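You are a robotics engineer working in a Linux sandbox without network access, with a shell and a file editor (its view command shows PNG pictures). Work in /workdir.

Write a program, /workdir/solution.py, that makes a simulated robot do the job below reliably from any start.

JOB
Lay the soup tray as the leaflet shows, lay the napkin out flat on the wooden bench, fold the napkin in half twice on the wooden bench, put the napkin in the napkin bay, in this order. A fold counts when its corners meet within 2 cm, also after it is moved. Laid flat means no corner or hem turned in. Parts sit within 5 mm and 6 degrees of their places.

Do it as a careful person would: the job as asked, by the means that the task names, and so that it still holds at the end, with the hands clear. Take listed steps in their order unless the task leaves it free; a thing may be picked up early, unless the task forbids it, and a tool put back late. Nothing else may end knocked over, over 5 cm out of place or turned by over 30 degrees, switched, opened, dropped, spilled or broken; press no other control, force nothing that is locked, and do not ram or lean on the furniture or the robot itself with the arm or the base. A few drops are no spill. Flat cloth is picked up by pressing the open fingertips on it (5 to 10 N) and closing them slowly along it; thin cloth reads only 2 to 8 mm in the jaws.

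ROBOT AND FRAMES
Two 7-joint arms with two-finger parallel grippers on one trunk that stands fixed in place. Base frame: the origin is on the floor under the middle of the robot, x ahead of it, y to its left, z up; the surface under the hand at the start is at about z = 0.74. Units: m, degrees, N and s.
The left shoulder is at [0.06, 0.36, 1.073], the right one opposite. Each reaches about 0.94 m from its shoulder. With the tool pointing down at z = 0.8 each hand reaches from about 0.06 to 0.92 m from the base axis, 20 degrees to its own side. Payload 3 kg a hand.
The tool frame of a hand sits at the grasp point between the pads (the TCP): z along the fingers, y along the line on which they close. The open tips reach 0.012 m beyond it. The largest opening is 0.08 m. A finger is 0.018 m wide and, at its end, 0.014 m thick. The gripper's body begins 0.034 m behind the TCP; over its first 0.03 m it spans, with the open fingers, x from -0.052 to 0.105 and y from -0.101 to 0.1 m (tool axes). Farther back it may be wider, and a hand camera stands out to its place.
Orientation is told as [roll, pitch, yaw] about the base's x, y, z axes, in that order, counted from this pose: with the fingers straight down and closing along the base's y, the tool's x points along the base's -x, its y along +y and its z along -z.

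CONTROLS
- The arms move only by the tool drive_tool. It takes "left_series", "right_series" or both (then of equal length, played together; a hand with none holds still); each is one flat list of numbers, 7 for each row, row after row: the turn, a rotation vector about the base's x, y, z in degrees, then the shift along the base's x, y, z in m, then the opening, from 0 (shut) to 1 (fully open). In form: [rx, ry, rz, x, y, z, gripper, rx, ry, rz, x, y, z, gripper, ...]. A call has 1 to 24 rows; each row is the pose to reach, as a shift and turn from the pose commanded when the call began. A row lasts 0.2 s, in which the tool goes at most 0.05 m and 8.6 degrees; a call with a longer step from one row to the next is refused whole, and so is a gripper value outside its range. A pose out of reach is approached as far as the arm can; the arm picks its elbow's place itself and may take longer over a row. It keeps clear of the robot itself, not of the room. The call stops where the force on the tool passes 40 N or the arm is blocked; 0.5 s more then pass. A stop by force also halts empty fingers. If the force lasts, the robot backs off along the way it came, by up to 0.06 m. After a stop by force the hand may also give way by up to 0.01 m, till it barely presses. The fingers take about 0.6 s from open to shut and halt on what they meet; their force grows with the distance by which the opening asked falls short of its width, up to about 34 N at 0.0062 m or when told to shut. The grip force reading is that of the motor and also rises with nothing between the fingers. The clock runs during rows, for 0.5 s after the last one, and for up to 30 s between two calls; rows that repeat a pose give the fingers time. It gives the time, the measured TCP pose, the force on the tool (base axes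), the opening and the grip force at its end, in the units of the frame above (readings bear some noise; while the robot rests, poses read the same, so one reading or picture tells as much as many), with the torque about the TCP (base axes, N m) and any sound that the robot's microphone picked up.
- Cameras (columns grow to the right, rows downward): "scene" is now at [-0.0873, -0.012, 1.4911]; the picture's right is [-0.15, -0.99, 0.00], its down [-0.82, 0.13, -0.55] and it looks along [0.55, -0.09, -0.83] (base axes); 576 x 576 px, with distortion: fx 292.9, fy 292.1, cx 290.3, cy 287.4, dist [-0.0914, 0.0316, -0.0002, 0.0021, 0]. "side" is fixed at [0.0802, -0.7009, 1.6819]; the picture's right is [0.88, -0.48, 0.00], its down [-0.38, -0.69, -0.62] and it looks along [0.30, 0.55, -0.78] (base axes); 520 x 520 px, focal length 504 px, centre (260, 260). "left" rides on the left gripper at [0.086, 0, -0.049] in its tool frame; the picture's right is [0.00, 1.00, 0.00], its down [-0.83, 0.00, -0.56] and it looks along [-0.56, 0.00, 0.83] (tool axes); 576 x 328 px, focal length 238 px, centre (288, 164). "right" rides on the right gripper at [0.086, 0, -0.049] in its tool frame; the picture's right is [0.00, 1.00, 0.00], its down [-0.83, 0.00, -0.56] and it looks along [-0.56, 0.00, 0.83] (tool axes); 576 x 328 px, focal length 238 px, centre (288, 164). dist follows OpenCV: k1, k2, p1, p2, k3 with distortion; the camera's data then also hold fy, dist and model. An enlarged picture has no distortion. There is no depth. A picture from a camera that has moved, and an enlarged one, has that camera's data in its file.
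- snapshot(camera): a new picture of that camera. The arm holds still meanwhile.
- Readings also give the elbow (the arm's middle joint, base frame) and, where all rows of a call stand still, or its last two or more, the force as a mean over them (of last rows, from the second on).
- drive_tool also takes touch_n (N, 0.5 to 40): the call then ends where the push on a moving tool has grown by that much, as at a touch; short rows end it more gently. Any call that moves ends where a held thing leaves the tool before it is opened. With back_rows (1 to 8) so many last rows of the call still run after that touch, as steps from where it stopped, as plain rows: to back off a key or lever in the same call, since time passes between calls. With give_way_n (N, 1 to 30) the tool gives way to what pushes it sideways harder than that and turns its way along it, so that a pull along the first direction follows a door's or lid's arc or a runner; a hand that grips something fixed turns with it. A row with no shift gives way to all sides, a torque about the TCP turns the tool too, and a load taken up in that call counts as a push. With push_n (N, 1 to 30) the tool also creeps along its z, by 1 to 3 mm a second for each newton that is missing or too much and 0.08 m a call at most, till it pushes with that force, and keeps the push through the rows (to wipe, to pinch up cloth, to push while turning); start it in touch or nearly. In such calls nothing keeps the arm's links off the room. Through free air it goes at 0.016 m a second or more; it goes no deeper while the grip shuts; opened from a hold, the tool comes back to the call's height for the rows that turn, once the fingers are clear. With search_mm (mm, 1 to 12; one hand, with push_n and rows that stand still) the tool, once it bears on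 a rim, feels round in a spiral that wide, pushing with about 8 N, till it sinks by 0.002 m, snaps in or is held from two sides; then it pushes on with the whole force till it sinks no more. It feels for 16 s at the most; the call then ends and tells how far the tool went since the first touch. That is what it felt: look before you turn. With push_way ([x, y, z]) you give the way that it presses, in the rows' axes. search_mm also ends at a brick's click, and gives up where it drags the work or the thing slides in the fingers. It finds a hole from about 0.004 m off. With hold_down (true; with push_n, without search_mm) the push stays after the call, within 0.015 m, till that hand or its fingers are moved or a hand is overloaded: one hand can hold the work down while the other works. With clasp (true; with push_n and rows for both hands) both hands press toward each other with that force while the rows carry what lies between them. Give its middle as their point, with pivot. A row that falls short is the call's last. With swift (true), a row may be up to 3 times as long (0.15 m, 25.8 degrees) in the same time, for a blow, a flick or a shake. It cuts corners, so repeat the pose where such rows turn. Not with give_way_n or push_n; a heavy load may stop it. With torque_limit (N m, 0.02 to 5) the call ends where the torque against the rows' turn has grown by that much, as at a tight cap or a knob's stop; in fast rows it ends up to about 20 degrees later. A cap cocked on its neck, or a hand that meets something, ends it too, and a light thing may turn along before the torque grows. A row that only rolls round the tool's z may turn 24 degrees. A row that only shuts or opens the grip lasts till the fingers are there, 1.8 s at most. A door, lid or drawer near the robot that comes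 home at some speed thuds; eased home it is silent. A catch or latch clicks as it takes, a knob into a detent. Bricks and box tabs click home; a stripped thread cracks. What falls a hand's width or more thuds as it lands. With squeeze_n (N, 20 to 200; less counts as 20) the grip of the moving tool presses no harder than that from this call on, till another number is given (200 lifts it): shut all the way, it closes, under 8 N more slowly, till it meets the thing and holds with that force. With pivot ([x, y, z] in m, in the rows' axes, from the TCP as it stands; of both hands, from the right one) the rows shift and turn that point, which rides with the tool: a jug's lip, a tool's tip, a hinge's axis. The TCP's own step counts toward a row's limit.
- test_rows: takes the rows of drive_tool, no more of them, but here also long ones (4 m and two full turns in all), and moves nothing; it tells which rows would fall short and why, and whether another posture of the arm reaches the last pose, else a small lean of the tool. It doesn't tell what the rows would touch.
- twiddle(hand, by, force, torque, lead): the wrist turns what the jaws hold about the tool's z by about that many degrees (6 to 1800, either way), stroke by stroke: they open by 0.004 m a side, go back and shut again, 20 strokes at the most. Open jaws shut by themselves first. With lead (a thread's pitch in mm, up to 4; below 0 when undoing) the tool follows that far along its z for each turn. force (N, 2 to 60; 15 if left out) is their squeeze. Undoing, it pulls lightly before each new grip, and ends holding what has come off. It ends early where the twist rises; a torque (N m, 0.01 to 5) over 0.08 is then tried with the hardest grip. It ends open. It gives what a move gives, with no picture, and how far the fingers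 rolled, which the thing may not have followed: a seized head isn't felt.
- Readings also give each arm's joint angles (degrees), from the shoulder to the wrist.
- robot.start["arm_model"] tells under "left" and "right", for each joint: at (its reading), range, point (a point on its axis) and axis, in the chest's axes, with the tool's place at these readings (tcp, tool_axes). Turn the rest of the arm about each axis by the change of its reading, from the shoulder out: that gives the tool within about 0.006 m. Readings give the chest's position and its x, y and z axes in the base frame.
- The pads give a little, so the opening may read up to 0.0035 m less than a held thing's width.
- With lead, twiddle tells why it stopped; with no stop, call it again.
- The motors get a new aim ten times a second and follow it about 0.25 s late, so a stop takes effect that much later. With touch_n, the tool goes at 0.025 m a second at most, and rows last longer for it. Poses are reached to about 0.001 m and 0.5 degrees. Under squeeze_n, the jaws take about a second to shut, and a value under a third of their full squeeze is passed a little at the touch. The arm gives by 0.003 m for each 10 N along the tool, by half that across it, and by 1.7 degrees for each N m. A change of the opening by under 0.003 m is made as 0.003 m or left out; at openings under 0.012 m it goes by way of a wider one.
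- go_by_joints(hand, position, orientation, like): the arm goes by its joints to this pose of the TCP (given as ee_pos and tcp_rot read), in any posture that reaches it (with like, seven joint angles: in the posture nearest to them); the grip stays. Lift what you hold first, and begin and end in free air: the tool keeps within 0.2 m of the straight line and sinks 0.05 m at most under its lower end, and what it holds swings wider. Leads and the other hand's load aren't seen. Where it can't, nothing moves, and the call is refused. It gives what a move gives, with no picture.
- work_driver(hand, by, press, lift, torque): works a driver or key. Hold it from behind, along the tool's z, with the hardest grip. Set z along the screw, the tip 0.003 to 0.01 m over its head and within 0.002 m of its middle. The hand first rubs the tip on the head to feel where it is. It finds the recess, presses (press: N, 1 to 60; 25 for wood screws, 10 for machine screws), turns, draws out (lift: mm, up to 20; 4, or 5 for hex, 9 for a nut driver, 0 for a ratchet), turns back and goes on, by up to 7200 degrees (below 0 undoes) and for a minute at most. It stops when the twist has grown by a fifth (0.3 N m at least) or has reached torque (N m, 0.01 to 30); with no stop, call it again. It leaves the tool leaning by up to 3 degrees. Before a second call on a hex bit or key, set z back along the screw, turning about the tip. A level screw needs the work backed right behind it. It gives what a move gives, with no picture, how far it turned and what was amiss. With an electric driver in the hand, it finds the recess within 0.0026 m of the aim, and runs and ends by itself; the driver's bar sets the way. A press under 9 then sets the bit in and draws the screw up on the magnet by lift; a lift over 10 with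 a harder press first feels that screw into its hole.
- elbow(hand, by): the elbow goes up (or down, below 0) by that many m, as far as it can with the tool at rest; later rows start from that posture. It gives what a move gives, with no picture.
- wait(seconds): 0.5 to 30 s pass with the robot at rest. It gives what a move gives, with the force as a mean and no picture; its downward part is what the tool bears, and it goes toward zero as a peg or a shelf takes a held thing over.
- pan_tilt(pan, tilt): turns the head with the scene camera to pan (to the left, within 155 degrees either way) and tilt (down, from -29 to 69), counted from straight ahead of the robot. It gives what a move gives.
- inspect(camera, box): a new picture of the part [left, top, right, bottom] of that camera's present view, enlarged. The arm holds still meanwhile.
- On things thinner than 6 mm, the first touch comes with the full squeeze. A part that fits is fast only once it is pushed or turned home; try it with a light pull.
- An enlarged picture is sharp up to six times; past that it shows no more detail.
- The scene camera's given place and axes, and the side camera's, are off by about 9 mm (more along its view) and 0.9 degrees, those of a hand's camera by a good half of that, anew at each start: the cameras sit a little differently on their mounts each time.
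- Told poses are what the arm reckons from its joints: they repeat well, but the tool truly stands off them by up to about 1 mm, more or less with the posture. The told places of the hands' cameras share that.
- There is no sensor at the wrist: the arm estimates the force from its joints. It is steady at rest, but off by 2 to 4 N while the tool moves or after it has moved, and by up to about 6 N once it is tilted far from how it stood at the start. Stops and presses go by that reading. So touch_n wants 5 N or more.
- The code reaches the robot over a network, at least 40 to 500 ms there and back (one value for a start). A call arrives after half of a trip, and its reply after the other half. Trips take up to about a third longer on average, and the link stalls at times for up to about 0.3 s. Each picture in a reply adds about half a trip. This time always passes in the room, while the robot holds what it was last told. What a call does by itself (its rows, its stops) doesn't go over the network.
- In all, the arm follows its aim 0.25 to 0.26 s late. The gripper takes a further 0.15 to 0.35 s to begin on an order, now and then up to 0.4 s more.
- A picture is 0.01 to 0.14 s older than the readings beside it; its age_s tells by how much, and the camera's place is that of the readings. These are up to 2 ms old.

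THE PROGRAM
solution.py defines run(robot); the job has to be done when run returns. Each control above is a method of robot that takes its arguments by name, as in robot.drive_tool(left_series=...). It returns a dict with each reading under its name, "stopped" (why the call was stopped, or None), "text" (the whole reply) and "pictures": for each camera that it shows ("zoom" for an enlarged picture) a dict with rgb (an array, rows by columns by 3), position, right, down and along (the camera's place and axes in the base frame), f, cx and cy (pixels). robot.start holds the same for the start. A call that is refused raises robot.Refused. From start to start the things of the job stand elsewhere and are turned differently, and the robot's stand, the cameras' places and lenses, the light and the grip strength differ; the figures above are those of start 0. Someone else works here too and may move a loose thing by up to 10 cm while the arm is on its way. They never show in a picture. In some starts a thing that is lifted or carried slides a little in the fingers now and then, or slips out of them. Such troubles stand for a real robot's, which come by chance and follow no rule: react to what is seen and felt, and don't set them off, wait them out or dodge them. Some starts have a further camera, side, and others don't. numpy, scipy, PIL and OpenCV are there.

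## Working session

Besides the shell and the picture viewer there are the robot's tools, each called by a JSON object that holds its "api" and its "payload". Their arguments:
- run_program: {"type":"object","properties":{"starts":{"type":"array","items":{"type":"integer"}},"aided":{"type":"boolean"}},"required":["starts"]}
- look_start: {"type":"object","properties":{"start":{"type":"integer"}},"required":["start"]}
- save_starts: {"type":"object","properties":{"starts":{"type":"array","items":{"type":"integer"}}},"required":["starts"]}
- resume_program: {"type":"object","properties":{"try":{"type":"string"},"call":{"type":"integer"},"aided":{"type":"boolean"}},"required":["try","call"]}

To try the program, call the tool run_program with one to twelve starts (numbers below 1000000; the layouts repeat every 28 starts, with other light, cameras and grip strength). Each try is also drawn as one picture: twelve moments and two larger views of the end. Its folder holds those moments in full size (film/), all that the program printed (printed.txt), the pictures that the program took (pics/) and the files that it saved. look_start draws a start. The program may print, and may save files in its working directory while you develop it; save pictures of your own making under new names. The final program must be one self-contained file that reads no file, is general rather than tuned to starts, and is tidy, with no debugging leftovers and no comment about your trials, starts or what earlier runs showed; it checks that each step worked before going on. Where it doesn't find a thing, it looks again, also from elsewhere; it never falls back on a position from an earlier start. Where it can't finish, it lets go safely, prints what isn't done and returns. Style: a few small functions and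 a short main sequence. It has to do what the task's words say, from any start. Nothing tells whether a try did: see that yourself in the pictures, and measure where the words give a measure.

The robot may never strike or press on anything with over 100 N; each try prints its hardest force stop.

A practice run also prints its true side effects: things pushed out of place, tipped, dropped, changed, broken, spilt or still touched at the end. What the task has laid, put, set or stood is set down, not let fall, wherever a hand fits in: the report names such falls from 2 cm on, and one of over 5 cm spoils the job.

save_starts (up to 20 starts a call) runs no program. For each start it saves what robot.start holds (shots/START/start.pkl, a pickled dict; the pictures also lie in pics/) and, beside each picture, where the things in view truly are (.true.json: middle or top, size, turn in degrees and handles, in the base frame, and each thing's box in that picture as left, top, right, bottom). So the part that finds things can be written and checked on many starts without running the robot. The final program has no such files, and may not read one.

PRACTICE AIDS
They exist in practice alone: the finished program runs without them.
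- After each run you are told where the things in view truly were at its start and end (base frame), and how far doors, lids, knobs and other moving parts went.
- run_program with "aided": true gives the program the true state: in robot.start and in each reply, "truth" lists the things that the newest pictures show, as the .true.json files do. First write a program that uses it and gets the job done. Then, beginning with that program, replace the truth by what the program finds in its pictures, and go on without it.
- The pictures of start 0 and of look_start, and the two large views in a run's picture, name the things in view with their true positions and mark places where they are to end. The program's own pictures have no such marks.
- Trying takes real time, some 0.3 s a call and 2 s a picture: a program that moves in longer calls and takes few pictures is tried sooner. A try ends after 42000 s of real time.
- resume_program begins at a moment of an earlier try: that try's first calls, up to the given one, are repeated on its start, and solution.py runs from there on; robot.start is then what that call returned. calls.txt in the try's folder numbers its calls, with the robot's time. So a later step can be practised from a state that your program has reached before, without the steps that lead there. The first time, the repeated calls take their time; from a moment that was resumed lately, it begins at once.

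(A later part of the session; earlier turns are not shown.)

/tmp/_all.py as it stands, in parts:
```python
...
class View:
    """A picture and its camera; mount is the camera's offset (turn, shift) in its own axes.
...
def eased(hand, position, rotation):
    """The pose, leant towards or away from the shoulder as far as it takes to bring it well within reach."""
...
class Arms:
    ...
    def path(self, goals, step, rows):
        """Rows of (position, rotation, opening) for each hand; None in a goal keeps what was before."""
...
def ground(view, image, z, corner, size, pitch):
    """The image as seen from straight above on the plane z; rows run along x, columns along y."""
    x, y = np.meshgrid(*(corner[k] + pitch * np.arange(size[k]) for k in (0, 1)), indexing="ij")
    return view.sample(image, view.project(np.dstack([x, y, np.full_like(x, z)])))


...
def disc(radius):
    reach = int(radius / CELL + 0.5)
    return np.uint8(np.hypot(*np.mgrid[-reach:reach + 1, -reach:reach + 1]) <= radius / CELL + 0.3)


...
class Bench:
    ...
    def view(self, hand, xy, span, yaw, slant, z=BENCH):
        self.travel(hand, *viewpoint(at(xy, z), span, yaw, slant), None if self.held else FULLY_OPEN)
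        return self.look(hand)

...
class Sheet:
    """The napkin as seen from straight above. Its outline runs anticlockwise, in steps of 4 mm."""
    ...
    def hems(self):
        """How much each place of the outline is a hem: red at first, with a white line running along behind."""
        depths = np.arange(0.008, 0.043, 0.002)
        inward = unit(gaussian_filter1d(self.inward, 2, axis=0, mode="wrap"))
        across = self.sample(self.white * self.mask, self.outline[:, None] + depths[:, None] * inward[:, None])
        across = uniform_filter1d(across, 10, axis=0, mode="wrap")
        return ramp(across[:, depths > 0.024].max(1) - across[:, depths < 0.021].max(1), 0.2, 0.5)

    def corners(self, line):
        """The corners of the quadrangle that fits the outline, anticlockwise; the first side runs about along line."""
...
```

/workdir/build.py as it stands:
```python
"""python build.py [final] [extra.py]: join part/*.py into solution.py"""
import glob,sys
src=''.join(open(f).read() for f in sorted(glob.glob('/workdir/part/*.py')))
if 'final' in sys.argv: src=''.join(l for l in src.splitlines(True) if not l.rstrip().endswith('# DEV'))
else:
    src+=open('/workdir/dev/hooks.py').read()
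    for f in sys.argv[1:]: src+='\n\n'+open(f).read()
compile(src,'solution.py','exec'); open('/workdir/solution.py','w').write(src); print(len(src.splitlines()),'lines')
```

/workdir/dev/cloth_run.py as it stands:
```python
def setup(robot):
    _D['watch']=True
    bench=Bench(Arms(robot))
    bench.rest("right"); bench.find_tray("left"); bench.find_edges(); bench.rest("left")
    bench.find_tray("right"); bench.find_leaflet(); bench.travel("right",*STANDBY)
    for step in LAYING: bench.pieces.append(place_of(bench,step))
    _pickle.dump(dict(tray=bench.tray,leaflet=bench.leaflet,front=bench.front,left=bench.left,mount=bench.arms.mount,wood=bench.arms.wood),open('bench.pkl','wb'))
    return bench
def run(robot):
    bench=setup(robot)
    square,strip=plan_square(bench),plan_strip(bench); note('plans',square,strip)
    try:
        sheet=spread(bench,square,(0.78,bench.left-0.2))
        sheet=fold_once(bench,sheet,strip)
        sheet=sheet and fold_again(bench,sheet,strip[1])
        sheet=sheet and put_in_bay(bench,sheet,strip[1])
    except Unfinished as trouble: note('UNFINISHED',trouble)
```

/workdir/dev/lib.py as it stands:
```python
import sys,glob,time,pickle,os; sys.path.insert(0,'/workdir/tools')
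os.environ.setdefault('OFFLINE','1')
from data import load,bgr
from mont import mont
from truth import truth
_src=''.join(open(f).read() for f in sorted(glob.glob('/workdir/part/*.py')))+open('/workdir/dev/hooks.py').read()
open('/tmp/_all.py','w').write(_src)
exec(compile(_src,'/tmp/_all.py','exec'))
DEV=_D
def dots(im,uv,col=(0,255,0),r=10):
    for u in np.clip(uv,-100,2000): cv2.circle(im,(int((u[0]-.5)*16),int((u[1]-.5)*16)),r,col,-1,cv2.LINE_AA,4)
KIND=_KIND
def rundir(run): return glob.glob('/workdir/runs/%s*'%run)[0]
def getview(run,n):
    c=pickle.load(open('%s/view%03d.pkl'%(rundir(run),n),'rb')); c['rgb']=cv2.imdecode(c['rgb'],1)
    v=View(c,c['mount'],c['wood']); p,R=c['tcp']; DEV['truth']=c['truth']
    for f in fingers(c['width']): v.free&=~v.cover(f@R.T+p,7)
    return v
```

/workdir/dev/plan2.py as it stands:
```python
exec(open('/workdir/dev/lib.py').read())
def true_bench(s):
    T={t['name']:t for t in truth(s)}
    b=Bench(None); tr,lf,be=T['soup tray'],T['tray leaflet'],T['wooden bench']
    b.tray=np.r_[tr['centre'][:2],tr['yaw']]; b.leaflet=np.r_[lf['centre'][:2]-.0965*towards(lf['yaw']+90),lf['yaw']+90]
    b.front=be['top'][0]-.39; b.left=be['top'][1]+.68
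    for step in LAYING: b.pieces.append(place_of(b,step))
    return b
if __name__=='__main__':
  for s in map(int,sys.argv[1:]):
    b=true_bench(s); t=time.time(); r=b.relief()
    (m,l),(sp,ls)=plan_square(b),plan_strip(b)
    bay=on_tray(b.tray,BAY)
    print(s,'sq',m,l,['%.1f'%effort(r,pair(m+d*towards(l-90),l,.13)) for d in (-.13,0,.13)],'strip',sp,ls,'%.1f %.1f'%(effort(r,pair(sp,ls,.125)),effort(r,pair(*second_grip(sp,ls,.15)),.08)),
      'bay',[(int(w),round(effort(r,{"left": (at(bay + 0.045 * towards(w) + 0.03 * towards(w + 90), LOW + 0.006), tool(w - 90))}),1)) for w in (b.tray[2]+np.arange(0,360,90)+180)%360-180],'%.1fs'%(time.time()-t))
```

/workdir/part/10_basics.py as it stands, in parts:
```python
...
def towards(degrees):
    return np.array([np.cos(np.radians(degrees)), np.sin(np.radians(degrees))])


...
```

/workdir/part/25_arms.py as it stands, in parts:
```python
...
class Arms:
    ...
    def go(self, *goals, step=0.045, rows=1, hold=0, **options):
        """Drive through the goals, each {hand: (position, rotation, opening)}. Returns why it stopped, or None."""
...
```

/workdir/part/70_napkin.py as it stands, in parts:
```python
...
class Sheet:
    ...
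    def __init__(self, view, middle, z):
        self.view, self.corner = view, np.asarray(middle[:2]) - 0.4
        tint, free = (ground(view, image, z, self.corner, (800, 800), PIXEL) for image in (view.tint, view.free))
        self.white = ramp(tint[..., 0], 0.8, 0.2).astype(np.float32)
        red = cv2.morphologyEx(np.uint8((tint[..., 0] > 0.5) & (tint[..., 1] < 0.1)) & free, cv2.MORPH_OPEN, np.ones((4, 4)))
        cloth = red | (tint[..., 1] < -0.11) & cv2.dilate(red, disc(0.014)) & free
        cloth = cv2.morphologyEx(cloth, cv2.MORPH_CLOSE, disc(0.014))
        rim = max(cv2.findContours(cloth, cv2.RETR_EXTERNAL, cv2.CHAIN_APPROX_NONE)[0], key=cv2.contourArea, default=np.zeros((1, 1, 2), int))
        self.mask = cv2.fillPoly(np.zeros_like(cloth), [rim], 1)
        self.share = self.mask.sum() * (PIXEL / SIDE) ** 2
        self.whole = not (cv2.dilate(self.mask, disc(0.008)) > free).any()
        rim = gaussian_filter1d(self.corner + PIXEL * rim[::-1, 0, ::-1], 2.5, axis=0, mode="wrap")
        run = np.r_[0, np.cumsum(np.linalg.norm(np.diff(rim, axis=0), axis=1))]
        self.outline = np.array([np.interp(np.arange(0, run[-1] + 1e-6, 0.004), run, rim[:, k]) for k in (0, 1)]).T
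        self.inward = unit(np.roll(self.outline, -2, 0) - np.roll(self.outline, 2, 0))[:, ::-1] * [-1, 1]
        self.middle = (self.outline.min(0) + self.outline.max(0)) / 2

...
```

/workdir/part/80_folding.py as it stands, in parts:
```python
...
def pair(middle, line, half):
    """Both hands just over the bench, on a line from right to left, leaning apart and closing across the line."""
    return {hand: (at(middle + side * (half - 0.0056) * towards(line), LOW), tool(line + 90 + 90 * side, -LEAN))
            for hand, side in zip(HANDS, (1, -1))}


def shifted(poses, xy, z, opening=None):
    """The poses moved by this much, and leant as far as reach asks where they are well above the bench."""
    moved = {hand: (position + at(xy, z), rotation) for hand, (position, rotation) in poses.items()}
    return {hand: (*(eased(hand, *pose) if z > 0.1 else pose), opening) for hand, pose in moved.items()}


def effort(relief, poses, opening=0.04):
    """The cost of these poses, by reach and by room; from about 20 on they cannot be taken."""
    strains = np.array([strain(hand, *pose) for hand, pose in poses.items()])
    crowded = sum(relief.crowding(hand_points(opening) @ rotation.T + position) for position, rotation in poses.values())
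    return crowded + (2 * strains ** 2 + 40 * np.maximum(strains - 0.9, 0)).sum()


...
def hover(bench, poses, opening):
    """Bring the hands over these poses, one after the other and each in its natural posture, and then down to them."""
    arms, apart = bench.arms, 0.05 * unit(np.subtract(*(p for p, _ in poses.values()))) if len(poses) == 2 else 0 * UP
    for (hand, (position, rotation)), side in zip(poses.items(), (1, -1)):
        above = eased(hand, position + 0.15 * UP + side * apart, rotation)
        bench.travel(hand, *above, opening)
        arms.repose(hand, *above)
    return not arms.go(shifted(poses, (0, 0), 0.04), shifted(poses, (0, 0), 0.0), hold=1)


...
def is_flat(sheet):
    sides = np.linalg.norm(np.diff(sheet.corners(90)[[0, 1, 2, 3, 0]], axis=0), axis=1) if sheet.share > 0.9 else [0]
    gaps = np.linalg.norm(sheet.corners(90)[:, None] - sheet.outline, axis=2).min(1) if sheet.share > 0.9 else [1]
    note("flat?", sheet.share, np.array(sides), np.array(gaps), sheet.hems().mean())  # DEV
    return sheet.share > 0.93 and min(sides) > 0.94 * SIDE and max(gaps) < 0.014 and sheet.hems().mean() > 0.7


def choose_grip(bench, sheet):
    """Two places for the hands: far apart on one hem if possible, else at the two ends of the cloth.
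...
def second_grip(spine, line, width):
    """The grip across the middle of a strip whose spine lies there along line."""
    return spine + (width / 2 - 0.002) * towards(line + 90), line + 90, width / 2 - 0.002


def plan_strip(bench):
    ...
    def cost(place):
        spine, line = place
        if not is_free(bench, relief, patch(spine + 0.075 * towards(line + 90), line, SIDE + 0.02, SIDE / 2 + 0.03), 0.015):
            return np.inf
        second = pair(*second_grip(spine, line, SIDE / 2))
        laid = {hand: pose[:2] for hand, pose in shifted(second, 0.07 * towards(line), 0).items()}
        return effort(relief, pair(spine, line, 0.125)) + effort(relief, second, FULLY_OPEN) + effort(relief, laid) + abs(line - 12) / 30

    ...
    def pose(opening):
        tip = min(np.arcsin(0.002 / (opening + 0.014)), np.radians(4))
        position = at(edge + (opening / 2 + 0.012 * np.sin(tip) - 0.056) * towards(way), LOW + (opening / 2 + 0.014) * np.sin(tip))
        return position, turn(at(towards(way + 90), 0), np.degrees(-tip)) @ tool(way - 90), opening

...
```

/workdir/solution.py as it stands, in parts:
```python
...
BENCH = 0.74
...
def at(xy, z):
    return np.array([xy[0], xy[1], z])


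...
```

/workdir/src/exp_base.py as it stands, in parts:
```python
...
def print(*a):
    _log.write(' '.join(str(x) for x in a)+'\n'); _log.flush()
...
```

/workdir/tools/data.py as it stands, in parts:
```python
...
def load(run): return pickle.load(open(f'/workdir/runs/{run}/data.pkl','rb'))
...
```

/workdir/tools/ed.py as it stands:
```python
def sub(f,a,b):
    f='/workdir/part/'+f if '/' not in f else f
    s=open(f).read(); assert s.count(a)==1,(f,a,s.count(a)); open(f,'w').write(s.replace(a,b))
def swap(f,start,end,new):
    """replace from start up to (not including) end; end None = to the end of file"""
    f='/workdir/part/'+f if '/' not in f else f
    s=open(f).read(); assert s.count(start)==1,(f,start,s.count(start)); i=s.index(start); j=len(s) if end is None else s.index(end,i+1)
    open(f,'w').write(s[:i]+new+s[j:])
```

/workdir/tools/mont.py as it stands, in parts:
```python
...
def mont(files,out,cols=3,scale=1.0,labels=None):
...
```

```bash
cd /workdir && python - <<'E'
import sys; sys.path.insert(0,'/workdir/tools')
from ed import sub,swap
swap('80_folding.py','def shifted(','def effort(','''def shifted(poses, xy, z, opening=None):
    """The poses moved by this much, and leant as far as reach asks."""
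    return {hand: (*eased(hand, position + at(xy, z), rotation), opening) for hand, (position, rotation) in poses.items()}


''')
sub('80_folding.py','''    return not arms.go(shifted(poses, (0, 0), 0.04), shifted(poses, (0, 0), 0.0), hold=1)''','''    return not arms.go(shifted(poses, (0, 0), 0.04), poses, hold=1)''')
sub('80_folding.py','''{hand: pose[:2] for hand, pose in shifted(second, 0.07 * towards(line), 0).items()}''','''pair(*second_grip(spine + 0.07 * towards(line), line, SIDE / 2))''')
E
cat > dev/cl.py <<'E'
__name__='x'
exec(open('/workdir/dev/plan2.py').read())
def show(sheet,size=0.46,K=None,grip=None,hems=True,pitch=0.001,middle=None):
    m=sheet.middle if middle is None else middle
    n=int(size/pitch); c=m-size/2
    im=ground(sheet.view,sheet.view.rgb,BENCH+.001,c,(n,n),pitch).astype(np.uint8)[::-1,::-1,::-1].copy()
    px=lambda p:(n-.5-(np.asarray(p)[...,:2]-c)/pitch)[...,::-1]
    if hems:
        for p,h in zip(sheet.outline,sheet.hems()): dots(im,px(p)[None],(255,int(255*h),0) if h<.5 else (0,255,0),20)
    if K is not None:
        for k,col in zip(K,[(0,255,255),(255,0,255),(255,255,0),(255,255,255)]): cv2.circle(im,tuple(np.int32(px(k)*16)),70,col,1,cv2.LINE_AA,4)
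    if grip is not None and grip[0] is not None:
        for s in (1,-1): cv2.circle(im,tuple(np.int32(px(grip[0]+s*grip[2]*towards(grip[1])))),7,(255,0,0),-1)
    return im
E
cat > /tmp/a.py <<'E'
exec(open('/workdir/dev/cl.py').read())
ims=[];labs=[]
for r in sorted(glob.glob('/workdir/runs/006_*')):
    s=int(r.split('start')[1]); b=true_bench(s)
    for f in sorted(glob.glob(r+'/o*.pkl')):
        c=pickle.load(open(f,'rb')); c=c[0] if isinstance(c,tuple) else c
        t=time.time()
        sh=Sheet(View(c),np.array([.48,b.left-.22]),BENCH+.001)
        g,h,side=choose_grip(b,sh)
        ims.append(show(sh,grip=g)); labs.append('%d sh%.2f hem%.2f %d %s t%.1f'%(s,sh.share,h,side,is_flat(sh),time.time()-t))
c=pickle.load(open('/workdir/runs/043_start6/full.pkl','rb')); sh=Sheet(View(c),np.array([.46,.38]),BENCH+.001); print(is_flat(sh),sh.corners(80)); ims[-1]=show(sh,K=sh.corners(80),grip=choose_grip(b,sh)[0])
mont(ims,'/workdir/view/a.png',6,0.6,labs)
E
python /tmp/a.py
```

```text
flat? 0.3516 [0] [1] 0
flat? 0.3909 [0] [1] 0
flat? 0.4836 [0] [1] 0
flat? 0.3391 [0] [1] 0.03957
flat? 0.2404 [0] [1] 0
flat? 0.4104 [0] [1] 0
flat? 0.4465 [0] [1] 0
flat? 0.402 [0] [1] 0
flat? 0.3383 [0] [1] 0
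flat? 0.3193 [0] [1] 0
flat? 0.3158 [0] [1] 0
flat? 0.3153 [0] [1] 0
flat? 0.2984 [0] [1] 0
flat? 0.3937 [0] [1] 0
flat? 0.2593 [0] [1] 0
flat? 0.3443 [0] [1] 0
flat? 0.3591 [0] [1] 0
flat? 0.7731 [0] [1] 0
flat? 0.799 [0] [1] 0
flat? 0.2688 [0] [1] 0
flat? 0.2889 [0] [1] 0
flat? 0.2949 [0] [1] 0
flat? 0.5224 [0] [1] 0
flat? 0.7559 [0] [1] 0
flat? 1.002 [0.3086 0.2997 0.2917 0.3023] [0.0069 0.0054 0.0085 0.0056] 0
False [[0.6051 0.2252]
 [0.6047 0.5338]
 [0.3051 0.5407]
 [0.3037 0.249 ]]
```

View /workdir/view/a.png

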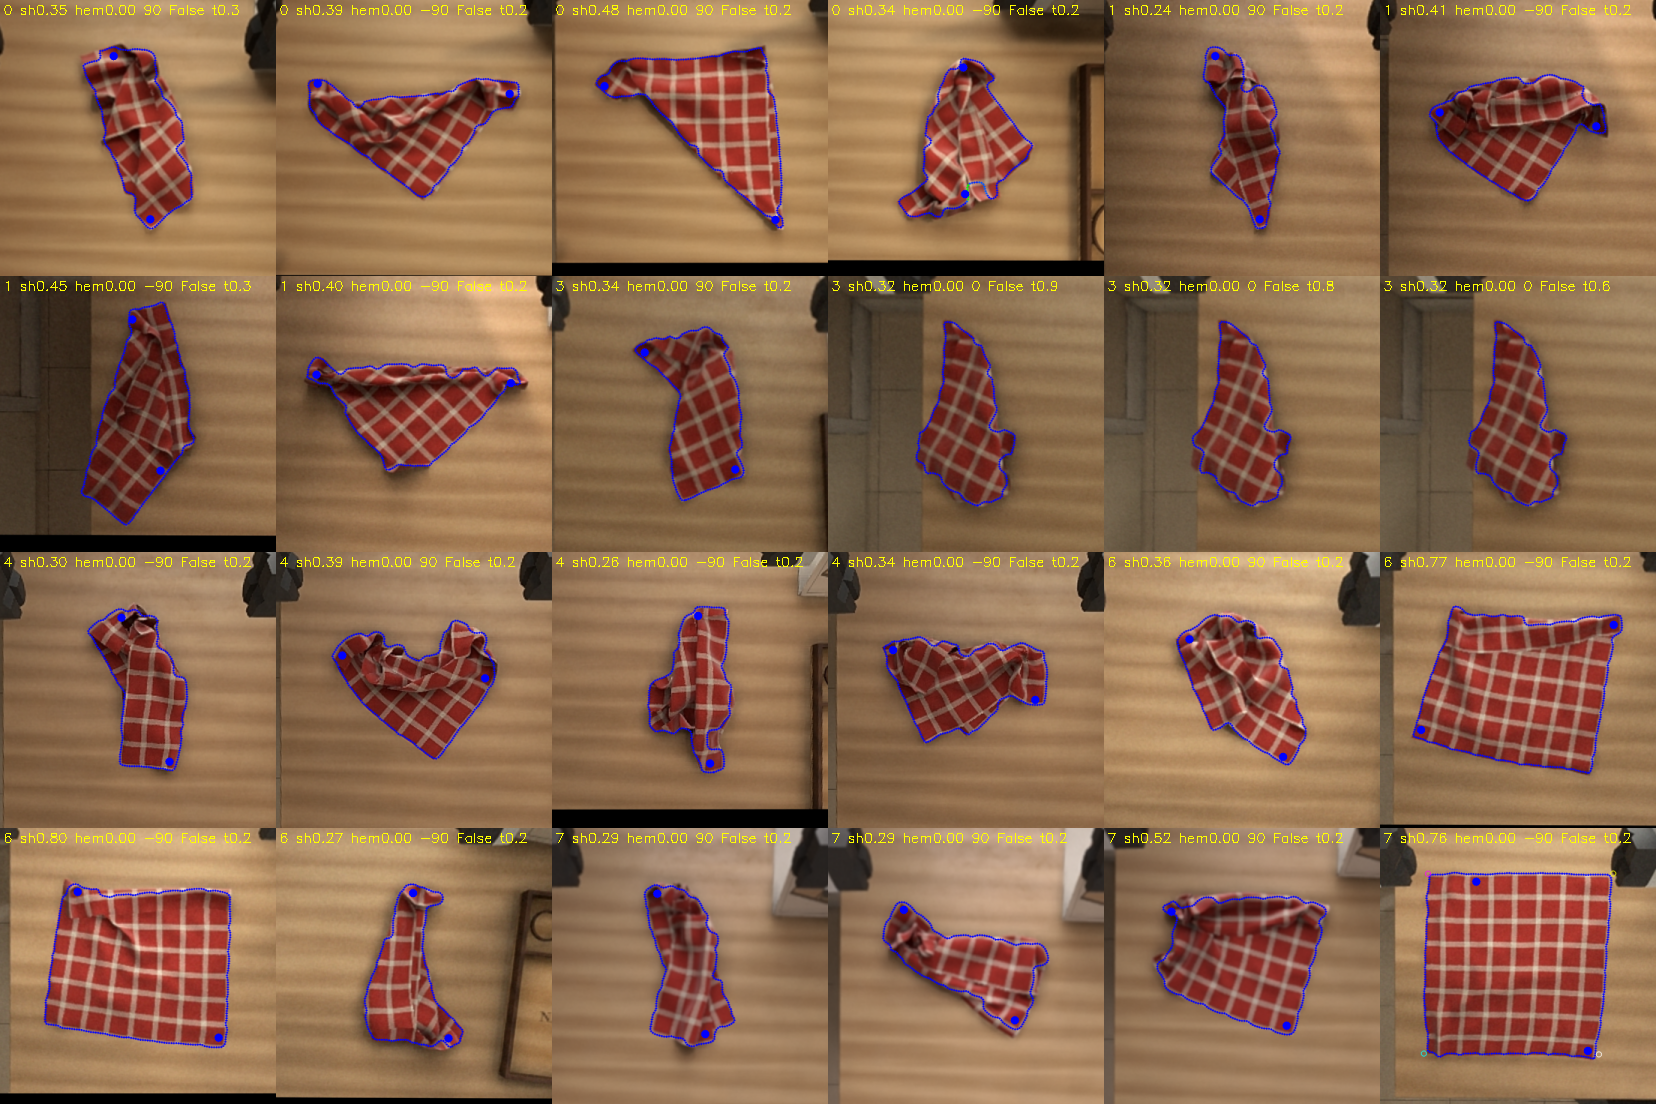

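```bash
cd /workdir && python - <<'E'
import sys; sys.path.insert(0,'/workdir/tools')
from ed import sub,swap
sub('70_napkin.py','rim[::-1, 0, ::-1]','rim[:, 0, ::-1]')
swap('70_napkin.py','        red = cv2.morph','        rim = max(','''        red = cv2.morphologyEx(np.uint8((tint[..., 0] > 0.4) & (tint[..., 1] < 0.05)) & free, cv2.MORPH_OPEN, np.ones((3, 3)))
        cloth = (tint[..., 0] - 2 * tint[..., 1] > 0.36) & cv2.dilate(red, disc(0.014)) & free
        cloth = cv2.morphologyEx(cloth, cv2.MORPH_CLOSE, disc(0.014))
''')
E
python /tmp/a.py | tail -6
```

```text
flat? 0.7602 [0] [1] 0.8057
flat? 0.9985 [0.3078 0.3 0.2908 0.3016] [0.0056 0.0064 0.0086 0.0061] 0.9217
True [[0.6016 0.2268]
 [0.6035 0.5346]
 [0.3035 0.541 ]
 [0.3009 0.2503]]
```

View /workdir/view/a.png

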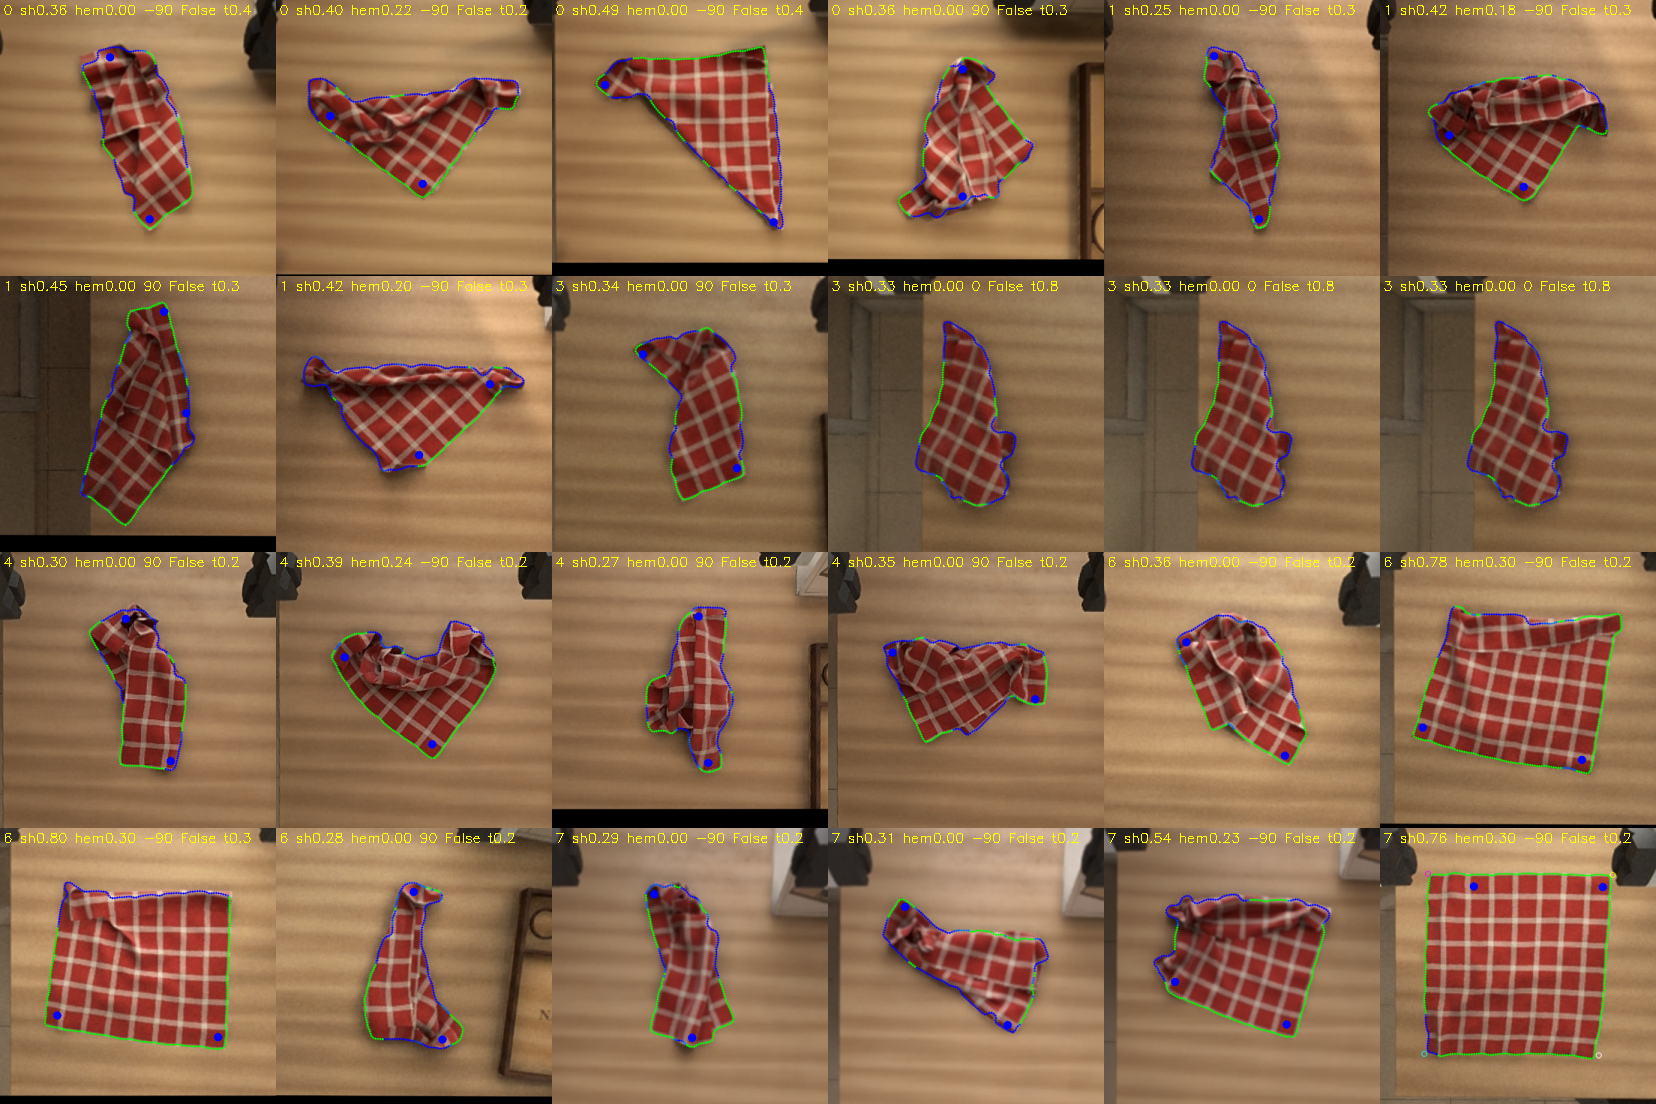

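```bash
cd /workdir && python build.py dev/cloth_run.py
```

```text
1574 lines
```

{"api": "run_program", "payload": {"starts": [0,1,3,6,11,13], "aided": true}}

```text
start 0: the program ran to its end; ended at 494 s after 225 calls; force stops 2, the hardest at 61 N; side effects: none; picture: runs/044_start0/film.png
truly, at the start (base frame, m): soup tray middle [0.437, -0.112, 0.751], turned 179.0 degrees; straw bowl stand middle [0.308, -0.379, 0.762], turned -90.0 degrees; clay soup bowl middle [0.313, -0.507, 0.781], turned -90.0 degrees; soup bowl lid middle [0.423, -0.463, 0.771], turned -90.0 degrees; sauce dish middle [0.555, -0.424, 0.767], turned -90.0 degrees; sauce dish middle [0.556, -0.514, 0.767], turned -90.0 degrees; sauce dish middle [0.459, -0.584, 0.762], turned 88.0 degrees; cork coaster middle [0.414, -0.359, 0.757], turned -90.0 degrees; red clay tumbler middle [0.498, -0.358, 0.786], turned -90.0 degrees; salt shaker middle [0.662, -0.369, 0.769], turned -43.0 degrees; napkin middle [0.795, 0.342, 0.754], its own corners [[0.754, 0.314, 0.741], [0.715, 0.382, 0.741], [0.784, 0.447, 0.75], [0.878, 0.253, 0.741]], 35% lying open; wooden bench top [0.63, -0.1, 0.74], turned -90.0 degrees; napkin bay top [0.499, -0.066, 0.746], turned 179.0 degrees; tray leaflet middle [0.782, -0.052, 0.873], turned -92.0 degrees; table ware board middle [0.42, -0.445, 0.745], turned -90.0 degrees
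truly, at the end (base frame, m): soup tray middle [0.437, -0.112, 0.751], turned 179.0 degrees; straw bowl stand middle [0.308, -0.379, 0.762], turned -90.0 degrees; clay soup bowl middle [0.313, -0.507, 0.781], turned -90.0 degrees; soup bowl lid middle [0.423, -0.463, 0.771], turned -90.0 degrees; sauce dish middle [0.555, -0.424, 0.767], turned -90.0 degrees; sauce dish middle [0.556, -0.514, 0.767], turned -90.0 degrees; sauce dish middle [0.459, -0.584, 0.762], turned 88.0 degrees; cork coaster middle [0.414, -0.359, 0.757], turned -90.0 degrees; red clay tumbler middle [0.498, -0.358, 0.786], turned -90.0 degrees; salt shaker middle [0.662, -0.369, 0.769], turned -43.0 degrees; napkin middle [0.518, -0.054, 0.76], its own corners [[0.548, 0.01, 0.757], [0.581, -0.005, 0.754], [0.572, 0.022, 0.747], [0.568, 0.007, 0.76]], 21% lying open; wooden bench top [0.63, -0.1, 0.74], turned -90.0 degrees; napkin bay top [0.499, -0.066, 0.746], turned 179.0 degrees; tray leaflet middle [0.782, -0.052, 0.873], turned -92.0 degrees; table ware board middle [0.42, -0.445, 0.745], turned -90.0 degrees; yellow t-shirt middle [0.769, -0.635, 0.775], its own corners (two of the hem, then the upper outer ends) [[0.689, -0.63, 0.742], [0.764, -0.612, 0.741], [0.786, -0.733, 0.741], [0.709, -0.562, 0.743]], the middle of its top edge [0.861, -0.687, 0.742], 17% lying open

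start 1: the program ran to its end; ended at 103 s after 46 calls; force stops 0; side effects: none; picture: runs/044_start1/film.png
truly, at the start (base frame, m): soup tray middle [0.436, -0.153, 0.751], turned -178.0 degrees; straw bowl stand middle [0.281, -0.448, 0.762], turned -131.0 degrees; clay soup bowl middle [0.294, -0.688, 0.777], turned -140.0 degrees; soup bowl lid middle [0.443, -0.563, 0.771], turned -90.0 degrees; sauce dish middle [0.644, -0.555, 0.757], turned 13.0 degrees; sauce dish middle [0.577, -0.662, 0.767], turned 66.0 degrees; sauce dish middle [0.498, -0.635, 0.767], turned -90.0 degrees; cork coaster middle [0.43, -0.409, 0.754], turned 9.0 degrees; red clay tumbler middle [0.518, -0.459, 0.786], turned -90.0 degrees; salt shaker middle [0.656, -0.468, 0.769], turned -126.0 degrees; napkin middle [0.785, 0.268, 0.756], its own corners [[0.752, 0.24, 0.741], [0.739, 0.266, 0.772], [0.724, 0.328, 0.741], [0.876, 0.213, 0.741]], 28% lying open; wooden bench top [0.63, -0.2, 0.74], turned -90.0 degrees; napkin bay top [0.497, -0.105, 0.746], turned -178.0 degrees; tray leaflet middle [0.78, -0.171, 0.873], turned -90.0 degrees; table ware board middle [0.44, -0.545, 0.745], turned -90.0 degrees
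truly, at the end (base frame, m): soup tray middle [0.436, -0.153, 0.751], turned -178.0 degrees; straw bowl stand middle [0.281, -0.448, 0.762], turned -131.0 degrees; clay soup bowl middle [0.294, -0.688, 0.777], turned -140.0 degrees; soup bowl lid middle [0.443, -0.563, 0.771], turned -90.0 degrees; sauce dish middle [0.644, -0.555, 0.757], turned 13.0 degrees; sauce dish middle [0.577, -0.662, 0.767], turned 66.0 degrees; sauce dish middle [0.498, -0.635, 0.767], turned -90.0 degrees; cork coaster middle [0.43, -0.409, 0.754], turned 9.0 degrees; red clay tumbler middle [0.518, -0.459, 0.786], turned -90.0 degrees; salt shaker middle [0.656, -0.468, 0.769], turned -126.0 degrees; napkin middle [0.458, 0.366, 0.748], its own corners [[0.362, 0.224, 0.764], [0.482, 0.275, 0.742], [0.618, 0.474, 0.762], [0.394, 0.303, 0.744]], 44% lying open; wooden bench top [0.63, -0.2, 0.74], turned -90.0 degrees; napkin bay top [0.497, -0.105, 0.746], turned -178.0 degrees

start 3: the program ran to its end; ended at 637 s after 276 calls; force stops 0; side effects: none; picture: runs/044_start3/film.png
truly, at the start (base frame, m): soup tray middle [0.492, -0.069, 0.751], turned -87.0 degrees; straw bowl stand middle [0.356, -0.434, 0.762], turned 20.0 degrees; clay soup bowl middle [0.339, -0.6, 0.781], turned -91.0 degrees; soup bowl lid middle [0.493, -0.513, 0.771], turned -90.0 degrees; sauce dish middle [0.715, -0.531, 0.757], turned -73.0 degrees; sauce dish middle [0.625, -0.565, 0.767], turned -90.0 degrees; sauce dish middle [0.548, -0.585, 0.767], turned -90.0 degrees; cork coaster middle [0.484, -0.409, 0.757], turned -90.0 degrees; red clay tumbler middle [0.7, -0.407, 0.776], turned 179.0 degrees; salt shaker middle [0.556, -0.427, 0.779], turned 12.0 degrees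; napkin middle [0.81, 0.344, 0.754], its own corners [[0.778, 0.307, 0.741], [0.721, 0.362, 0.741], [0.821, 0.453, 0.741], [0.91, 0.265, 0.741]], 38% lying open; wooden bench top [0.68, -0.15, 0.74], turned -90.0 degrees; napkin bay top [0.442, -0.009, 0.746], turned -87.0 degrees; table ware board middle [0.49, -0.495, 0.745], turned -90.0 degrees; tray leaflet middle [0.817, -0.114, 0.873], turned -82.0 degrees
truly, at the end (base frame, m): soup tray middle [0.492, -0.069, 0.751], turned -87.0 degrees; straw bowl stand middle [0.356, -0.434, 0.762], turned 20.0 degrees; clay soup bowl middle [0.339, -0.6, 0.781], turned -91.0 degrees; soup bowl lid middle [0.493, -0.513, 0.771], turned -90.0 degrees; sauce dish middle [0.715, -0.531, 0.757], turned -73.0 degrees; sauce dish middle [0.625, -0.565, 0.767], turned -90.0 degrees; sauce dish middle [0.548, -0.585, 0.767], turned -90.0 degrees; cork coaster middle [0.484, -0.409, 0.757], turned -90.0 degrees; red clay tumbler middle [0.7, -0.407, 0.776], turned 179.0 degrees; salt shaker middle [0.556, -0.427, 0.779], turned 12.0 degrees; napkin middle [0.593, 0.331, 0.748], its own corners [[0.724, 0.483, 0.75], [0.523, 0.354, 0.741], [0.519, 0.208, 0.754], [0.48, 0.337, 0.746]], 34% lying open; wooden bench top [0.68, -0.15, 0.74], turned -90.0 degrees; napkin bay top [0.442, -0.009, 0.746], turned -87.0 degrees; table ware board middle [0.49, -0.495, 0.745], turned -90.0 degrees

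start 6: the program ran to its end; ended at 516 s after 238 calls; force stops 7, the hardest at 54 N; side effects: none; picture: runs/044_start6/film.png
truly, at the start (base frame, m): soup tray middle [0.454, -0.077, 0.751], turned -97.0 degrees; straw bowl stand middle [0.269, -0.413, 0.762], turned -96.0 degrees; clay soup bowl middle [0.304, -0.546, 0.781], turned -171.0 degrees; soup bowl lid middle [0.432, -0.456, 0.771], turned -88.0 degrees; sauce dish middle [0.563, -0.413, 0.767], turned -88.0 degrees; sauce dish middle [0.541, -0.547, 0.767], turned -50.0 degrees; sauce dish middle [0.429, -0.552, 0.767], turned -81.0 degrees; cork coaster middle [0.42, -0.352, 0.757], turned -88.0 degrees; red clay tumbler middle [0.504, -0.349, 0.786], turned -88.0 degrees; salt shaker middle [0.664, -0.412, 0.769], turned 148.0 degrees; napkin middle [0.834, 0.411, 0.758], its own corners [[0.805, 0.379, 0.741], [0.777, 0.456, 0.78], [0.783, 0.482, 0.741], [0.909, 0.354, 0.741]], 26% lying open; wooden bench top [0.63, -0.1, 0.74], turned -90.0 degrees; napkin bay top [0.414, -0.01, 0.746], turned -97.0 degrees; tray leaflet middle [0.785, -0.052, 0.873], turned -101.0 degrees; table ware board middle [0.429, -0.438, 0.745], turned -88.0 degrees
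truly, at the end (base frame, m): soup tray middle [0.454, -0.077, 0.751], turned -97.0 degrees; straw bowl stand middle [0.269, -0.413, 0.762], turned -96.0 degrees; clay soup bowl middle [0.304, -0.546, 0.781], turned -171.0 degrees; soup bowl lid middle [0.432, -0.456, 0.771], turned -88.0 degrees; sauce dish middle [0.563, -0.413, 0.767], turned -88.0 degrees; sauce dish middle [0.541, -0.547, 0.767], turned -50.0 degrees; sauce dish middle [0.429, -0.552, 0.767], turned -81.0 degrees; cork coaster middle [0.42, -0.352, 0.757], turned -88.0 degrees; red clay tumbler middle [0.504, -0.349, 0.786], turned -88.0 degrees; salt shaker middle [0.664, -0.412, 0.769], turned 148.0 degrees; napkin middle [0.49, 0.378, 0.747], its own corners [[0.57, 0.418, 0.741], [0.341, 0.416, 0.741], [0.552, 0.229, 0.741], [0.504, 0.435, 0.741]], 45% lying open; wooden bench top [0.63, -0.1, 0.74], turned -90.0 degrees; napkin bay top [0.414, -0.01, 0.746], turned -97.0 degrees; table ware board middle [0.429, -0.438, 0.745], turned -88.0 degrees

start 11: the program ran to its end; ended at 614 s after 277 calls; force stops 3, the hardest at 52 N; side effects: none; picture: runs/044_start11/film.png
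truly, at the start (base frame, m): soup tray middle [0.439, 0.071, 0.751], turned -75.0 degrees; straw bowl stand middle [0.305, -0.295, 0.762], turned -86.0 degrees; clay soup bowl middle [0.296, -0.448, 0.781], turned -156.0 degrees; soup bowl lid middle [0.425, -0.371, 0.771], turned -86.0 degrees; sauce dish middle [0.566, -0.275, 0.767], turned 21.0 degrees; sauce dish middle [0.56, -0.415, 0.767], turned -86.0 degrees; sauce dish middle [0.553, -0.487, 0.757], turned 91.0 degrees; cork coaster middle [0.409, -0.268, 0.757], turned -86.0 degrees; red clay tumbler middle [0.489, -0.255, 0.786], turned 1.0 degrees; salt shaker middle [0.648, -0.347, 0.769], turned -42.0 degrees; napkin middle [0.774, 0.465, 0.754], its own corners [[0.736, 0.44, 0.741], [0.692, 0.497, 0.753], [0.79, 0.607, 0.741], [0.866, 0.376, 0.741]], 37% lying open; wooden bench top [0.63, 0.0, 0.74], turned -90.0 degrees; napkin bay top [0.377, 0.119, 0.746], turned -75.0 degrees; tray leaflet middle [0.778, 0.003, 0.873], turned -88.0 degrees; table ware board middle [0.421, -0.354, 0.745], turned -86.0 degrees
truly, at the end (base frame, m): soup tray middle [0.451, 0.078, 0.751], turned -81.0 degrees; straw bowl stand middle [0.305, -0.295, 0.762], turned -86.0 degrees; clay soup bowl middle [0.296, -0.448, 0.781], turned -156.0 degrees; soup bowl lid middle [0.425, -0.371, 0.771], turned -86.0 degrees; sauce dish middle [0.566, -0.275, 0.767], turned 21.0 degrees; sauce dish middle [0.56, -0.415, 0.767], turned -86.0 degrees; sauce dish middle [0.553, -0.487, 0.757], turned 91.0 degrees; cork coaster middle [0.409, -0.268, 0.757], turned -86.0 degrees; red clay tumbler middle [0.489, -0.255, 0.786], turned 1.0 degrees; salt shaker middle [0.648, -0.347, 0.769], turned -42.0 degrees; napkin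 middle [0.417, 0.412, 0.743], its own corners [[0.488, 0.565, 0.746], [0.515, 0.285, 0.753], [0.274, 0.266, 0.741], [0.271, 0.548, 0.744]], 80% lying open; wooden bench top [0.63, 0.0, 0.74], turned -90.0 degrees; napkin bay top [0.395, 0.132, 0.746], turned -81.0 degrees; table ware board middle [0.421, -0.354, 0.745], turned -86.0 degrees

start 13: the program ran to its end; ended at 337 s after 159 calls; force stops 1, the hardest at 65 N; side effects: none; picture: runs/044_start13/film.png
truly, at the start (base frame, m): soup tray middle [0.462, -0.02, 0.751], turned 87.0 degrees; straw bowl stand middle [0.328, -0.379, 0.762], turned -90.0 degrees; clay soup bowl middle [0.284, -0.579, 0.778], turned 178.0 degrees; soup bowl lid middle [0.443, -0.463, 0.771], turned -90.0 degrees; sauce dish middle [0.681, -0.464, 0.757], turned 21.0 degrees; sauce dish middle [0.541, -0.559, 0.767], turned 68.0 degrees; sauce dish middle [0.413, -0.584, 0.762], turned -105.0 degrees; cork coaster middle [0.434, -0.359, 0.757], turned -90.0 degrees; red clay tumbler middle [0.518, -0.359, 0.786], turned -90.0 degrees; salt shaker middle [0.65, -0.393, 0.757], turned 80.0 degrees; napkin middle [0.815, 0.351, 0.755], its own corners [[0.795, 0.305, 0.741], [0.729, 0.351, 0.741], [0.773, 0.383, 0.772], [0.936, 0.32, 0.742]], 33% lying open; wooden bench top [0.63, -0.1, 0.74], turned -90.0 degrees; napkin bay top [0.505, -0.085, 0.746], turned 87.0 degrees; tray leaflet middle [0.773, -0.177, 0.873], turned -94.0 degrees; table ware board middle [0.44, -0.445, 0.745], turned -90.0 degrees
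truly, at the end (base frame, m): soup tray middle [0.462, -0.02, 0.751], turned 87.0 degrees; straw bowl stand middle [0.328, -0.379, 0.762], turned -90.0 degrees; clay soup bowl middle [0.284, -0.579, 0.778], turned 178.0 degrees; soup bowl lid middle [0.443, -0.463, 0.771], turned -90.0 degrees; sauce dish middle [0.681, -0.464, 0.757], turned 21.0 degrees; sauce dish middle [0.541, -0.559, 0.767], turned 68.0 degrees; sauce dish middle [0.413, -0.584, 0.762], turned -105.0 degrees; cork coaster middle [0.434, -0.359, 0.757], turned -90.0 degrees; red clay tumbler middle [0.518, -0.359, 0.786], turned -90.0 degrees; salt shaker middle [0.65, -0.393, 0.757], turned 80.0 degrees; napkin middle [0.521, -0.09, 0.755], its own corners [[0.602, -0.058, 0.764], [0.582, -0.05, 0.76], [0.602, -0.027, 0.747], [0.596, -0.059, 0.759]], 25% lying open; wooden bench top [0.63, -0.1, 0.74], turned -90.0 degrees; napkin bay top [0.505, -0.085, 0.746], turned 87.0 degrees; tray leaflet middle [0.773, -0.177, 0.873], turned -94.0 degrees; table ware board middle [0.44, -0.445, 0.745], turned -90.0 degrees; yellow t-shirt middle [0.769, -0.635, 0.775], its own corners (two of the hem, then the upper outer ends) [[0.689, -0.63, 0.742], [0.764, -0.612, 0.741], [0.786, -0.733, 0.741], [0.709, -0.562, 0.743]], the middle of its top edge [0.861, -0.687, 0.742], 17% lying open
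```

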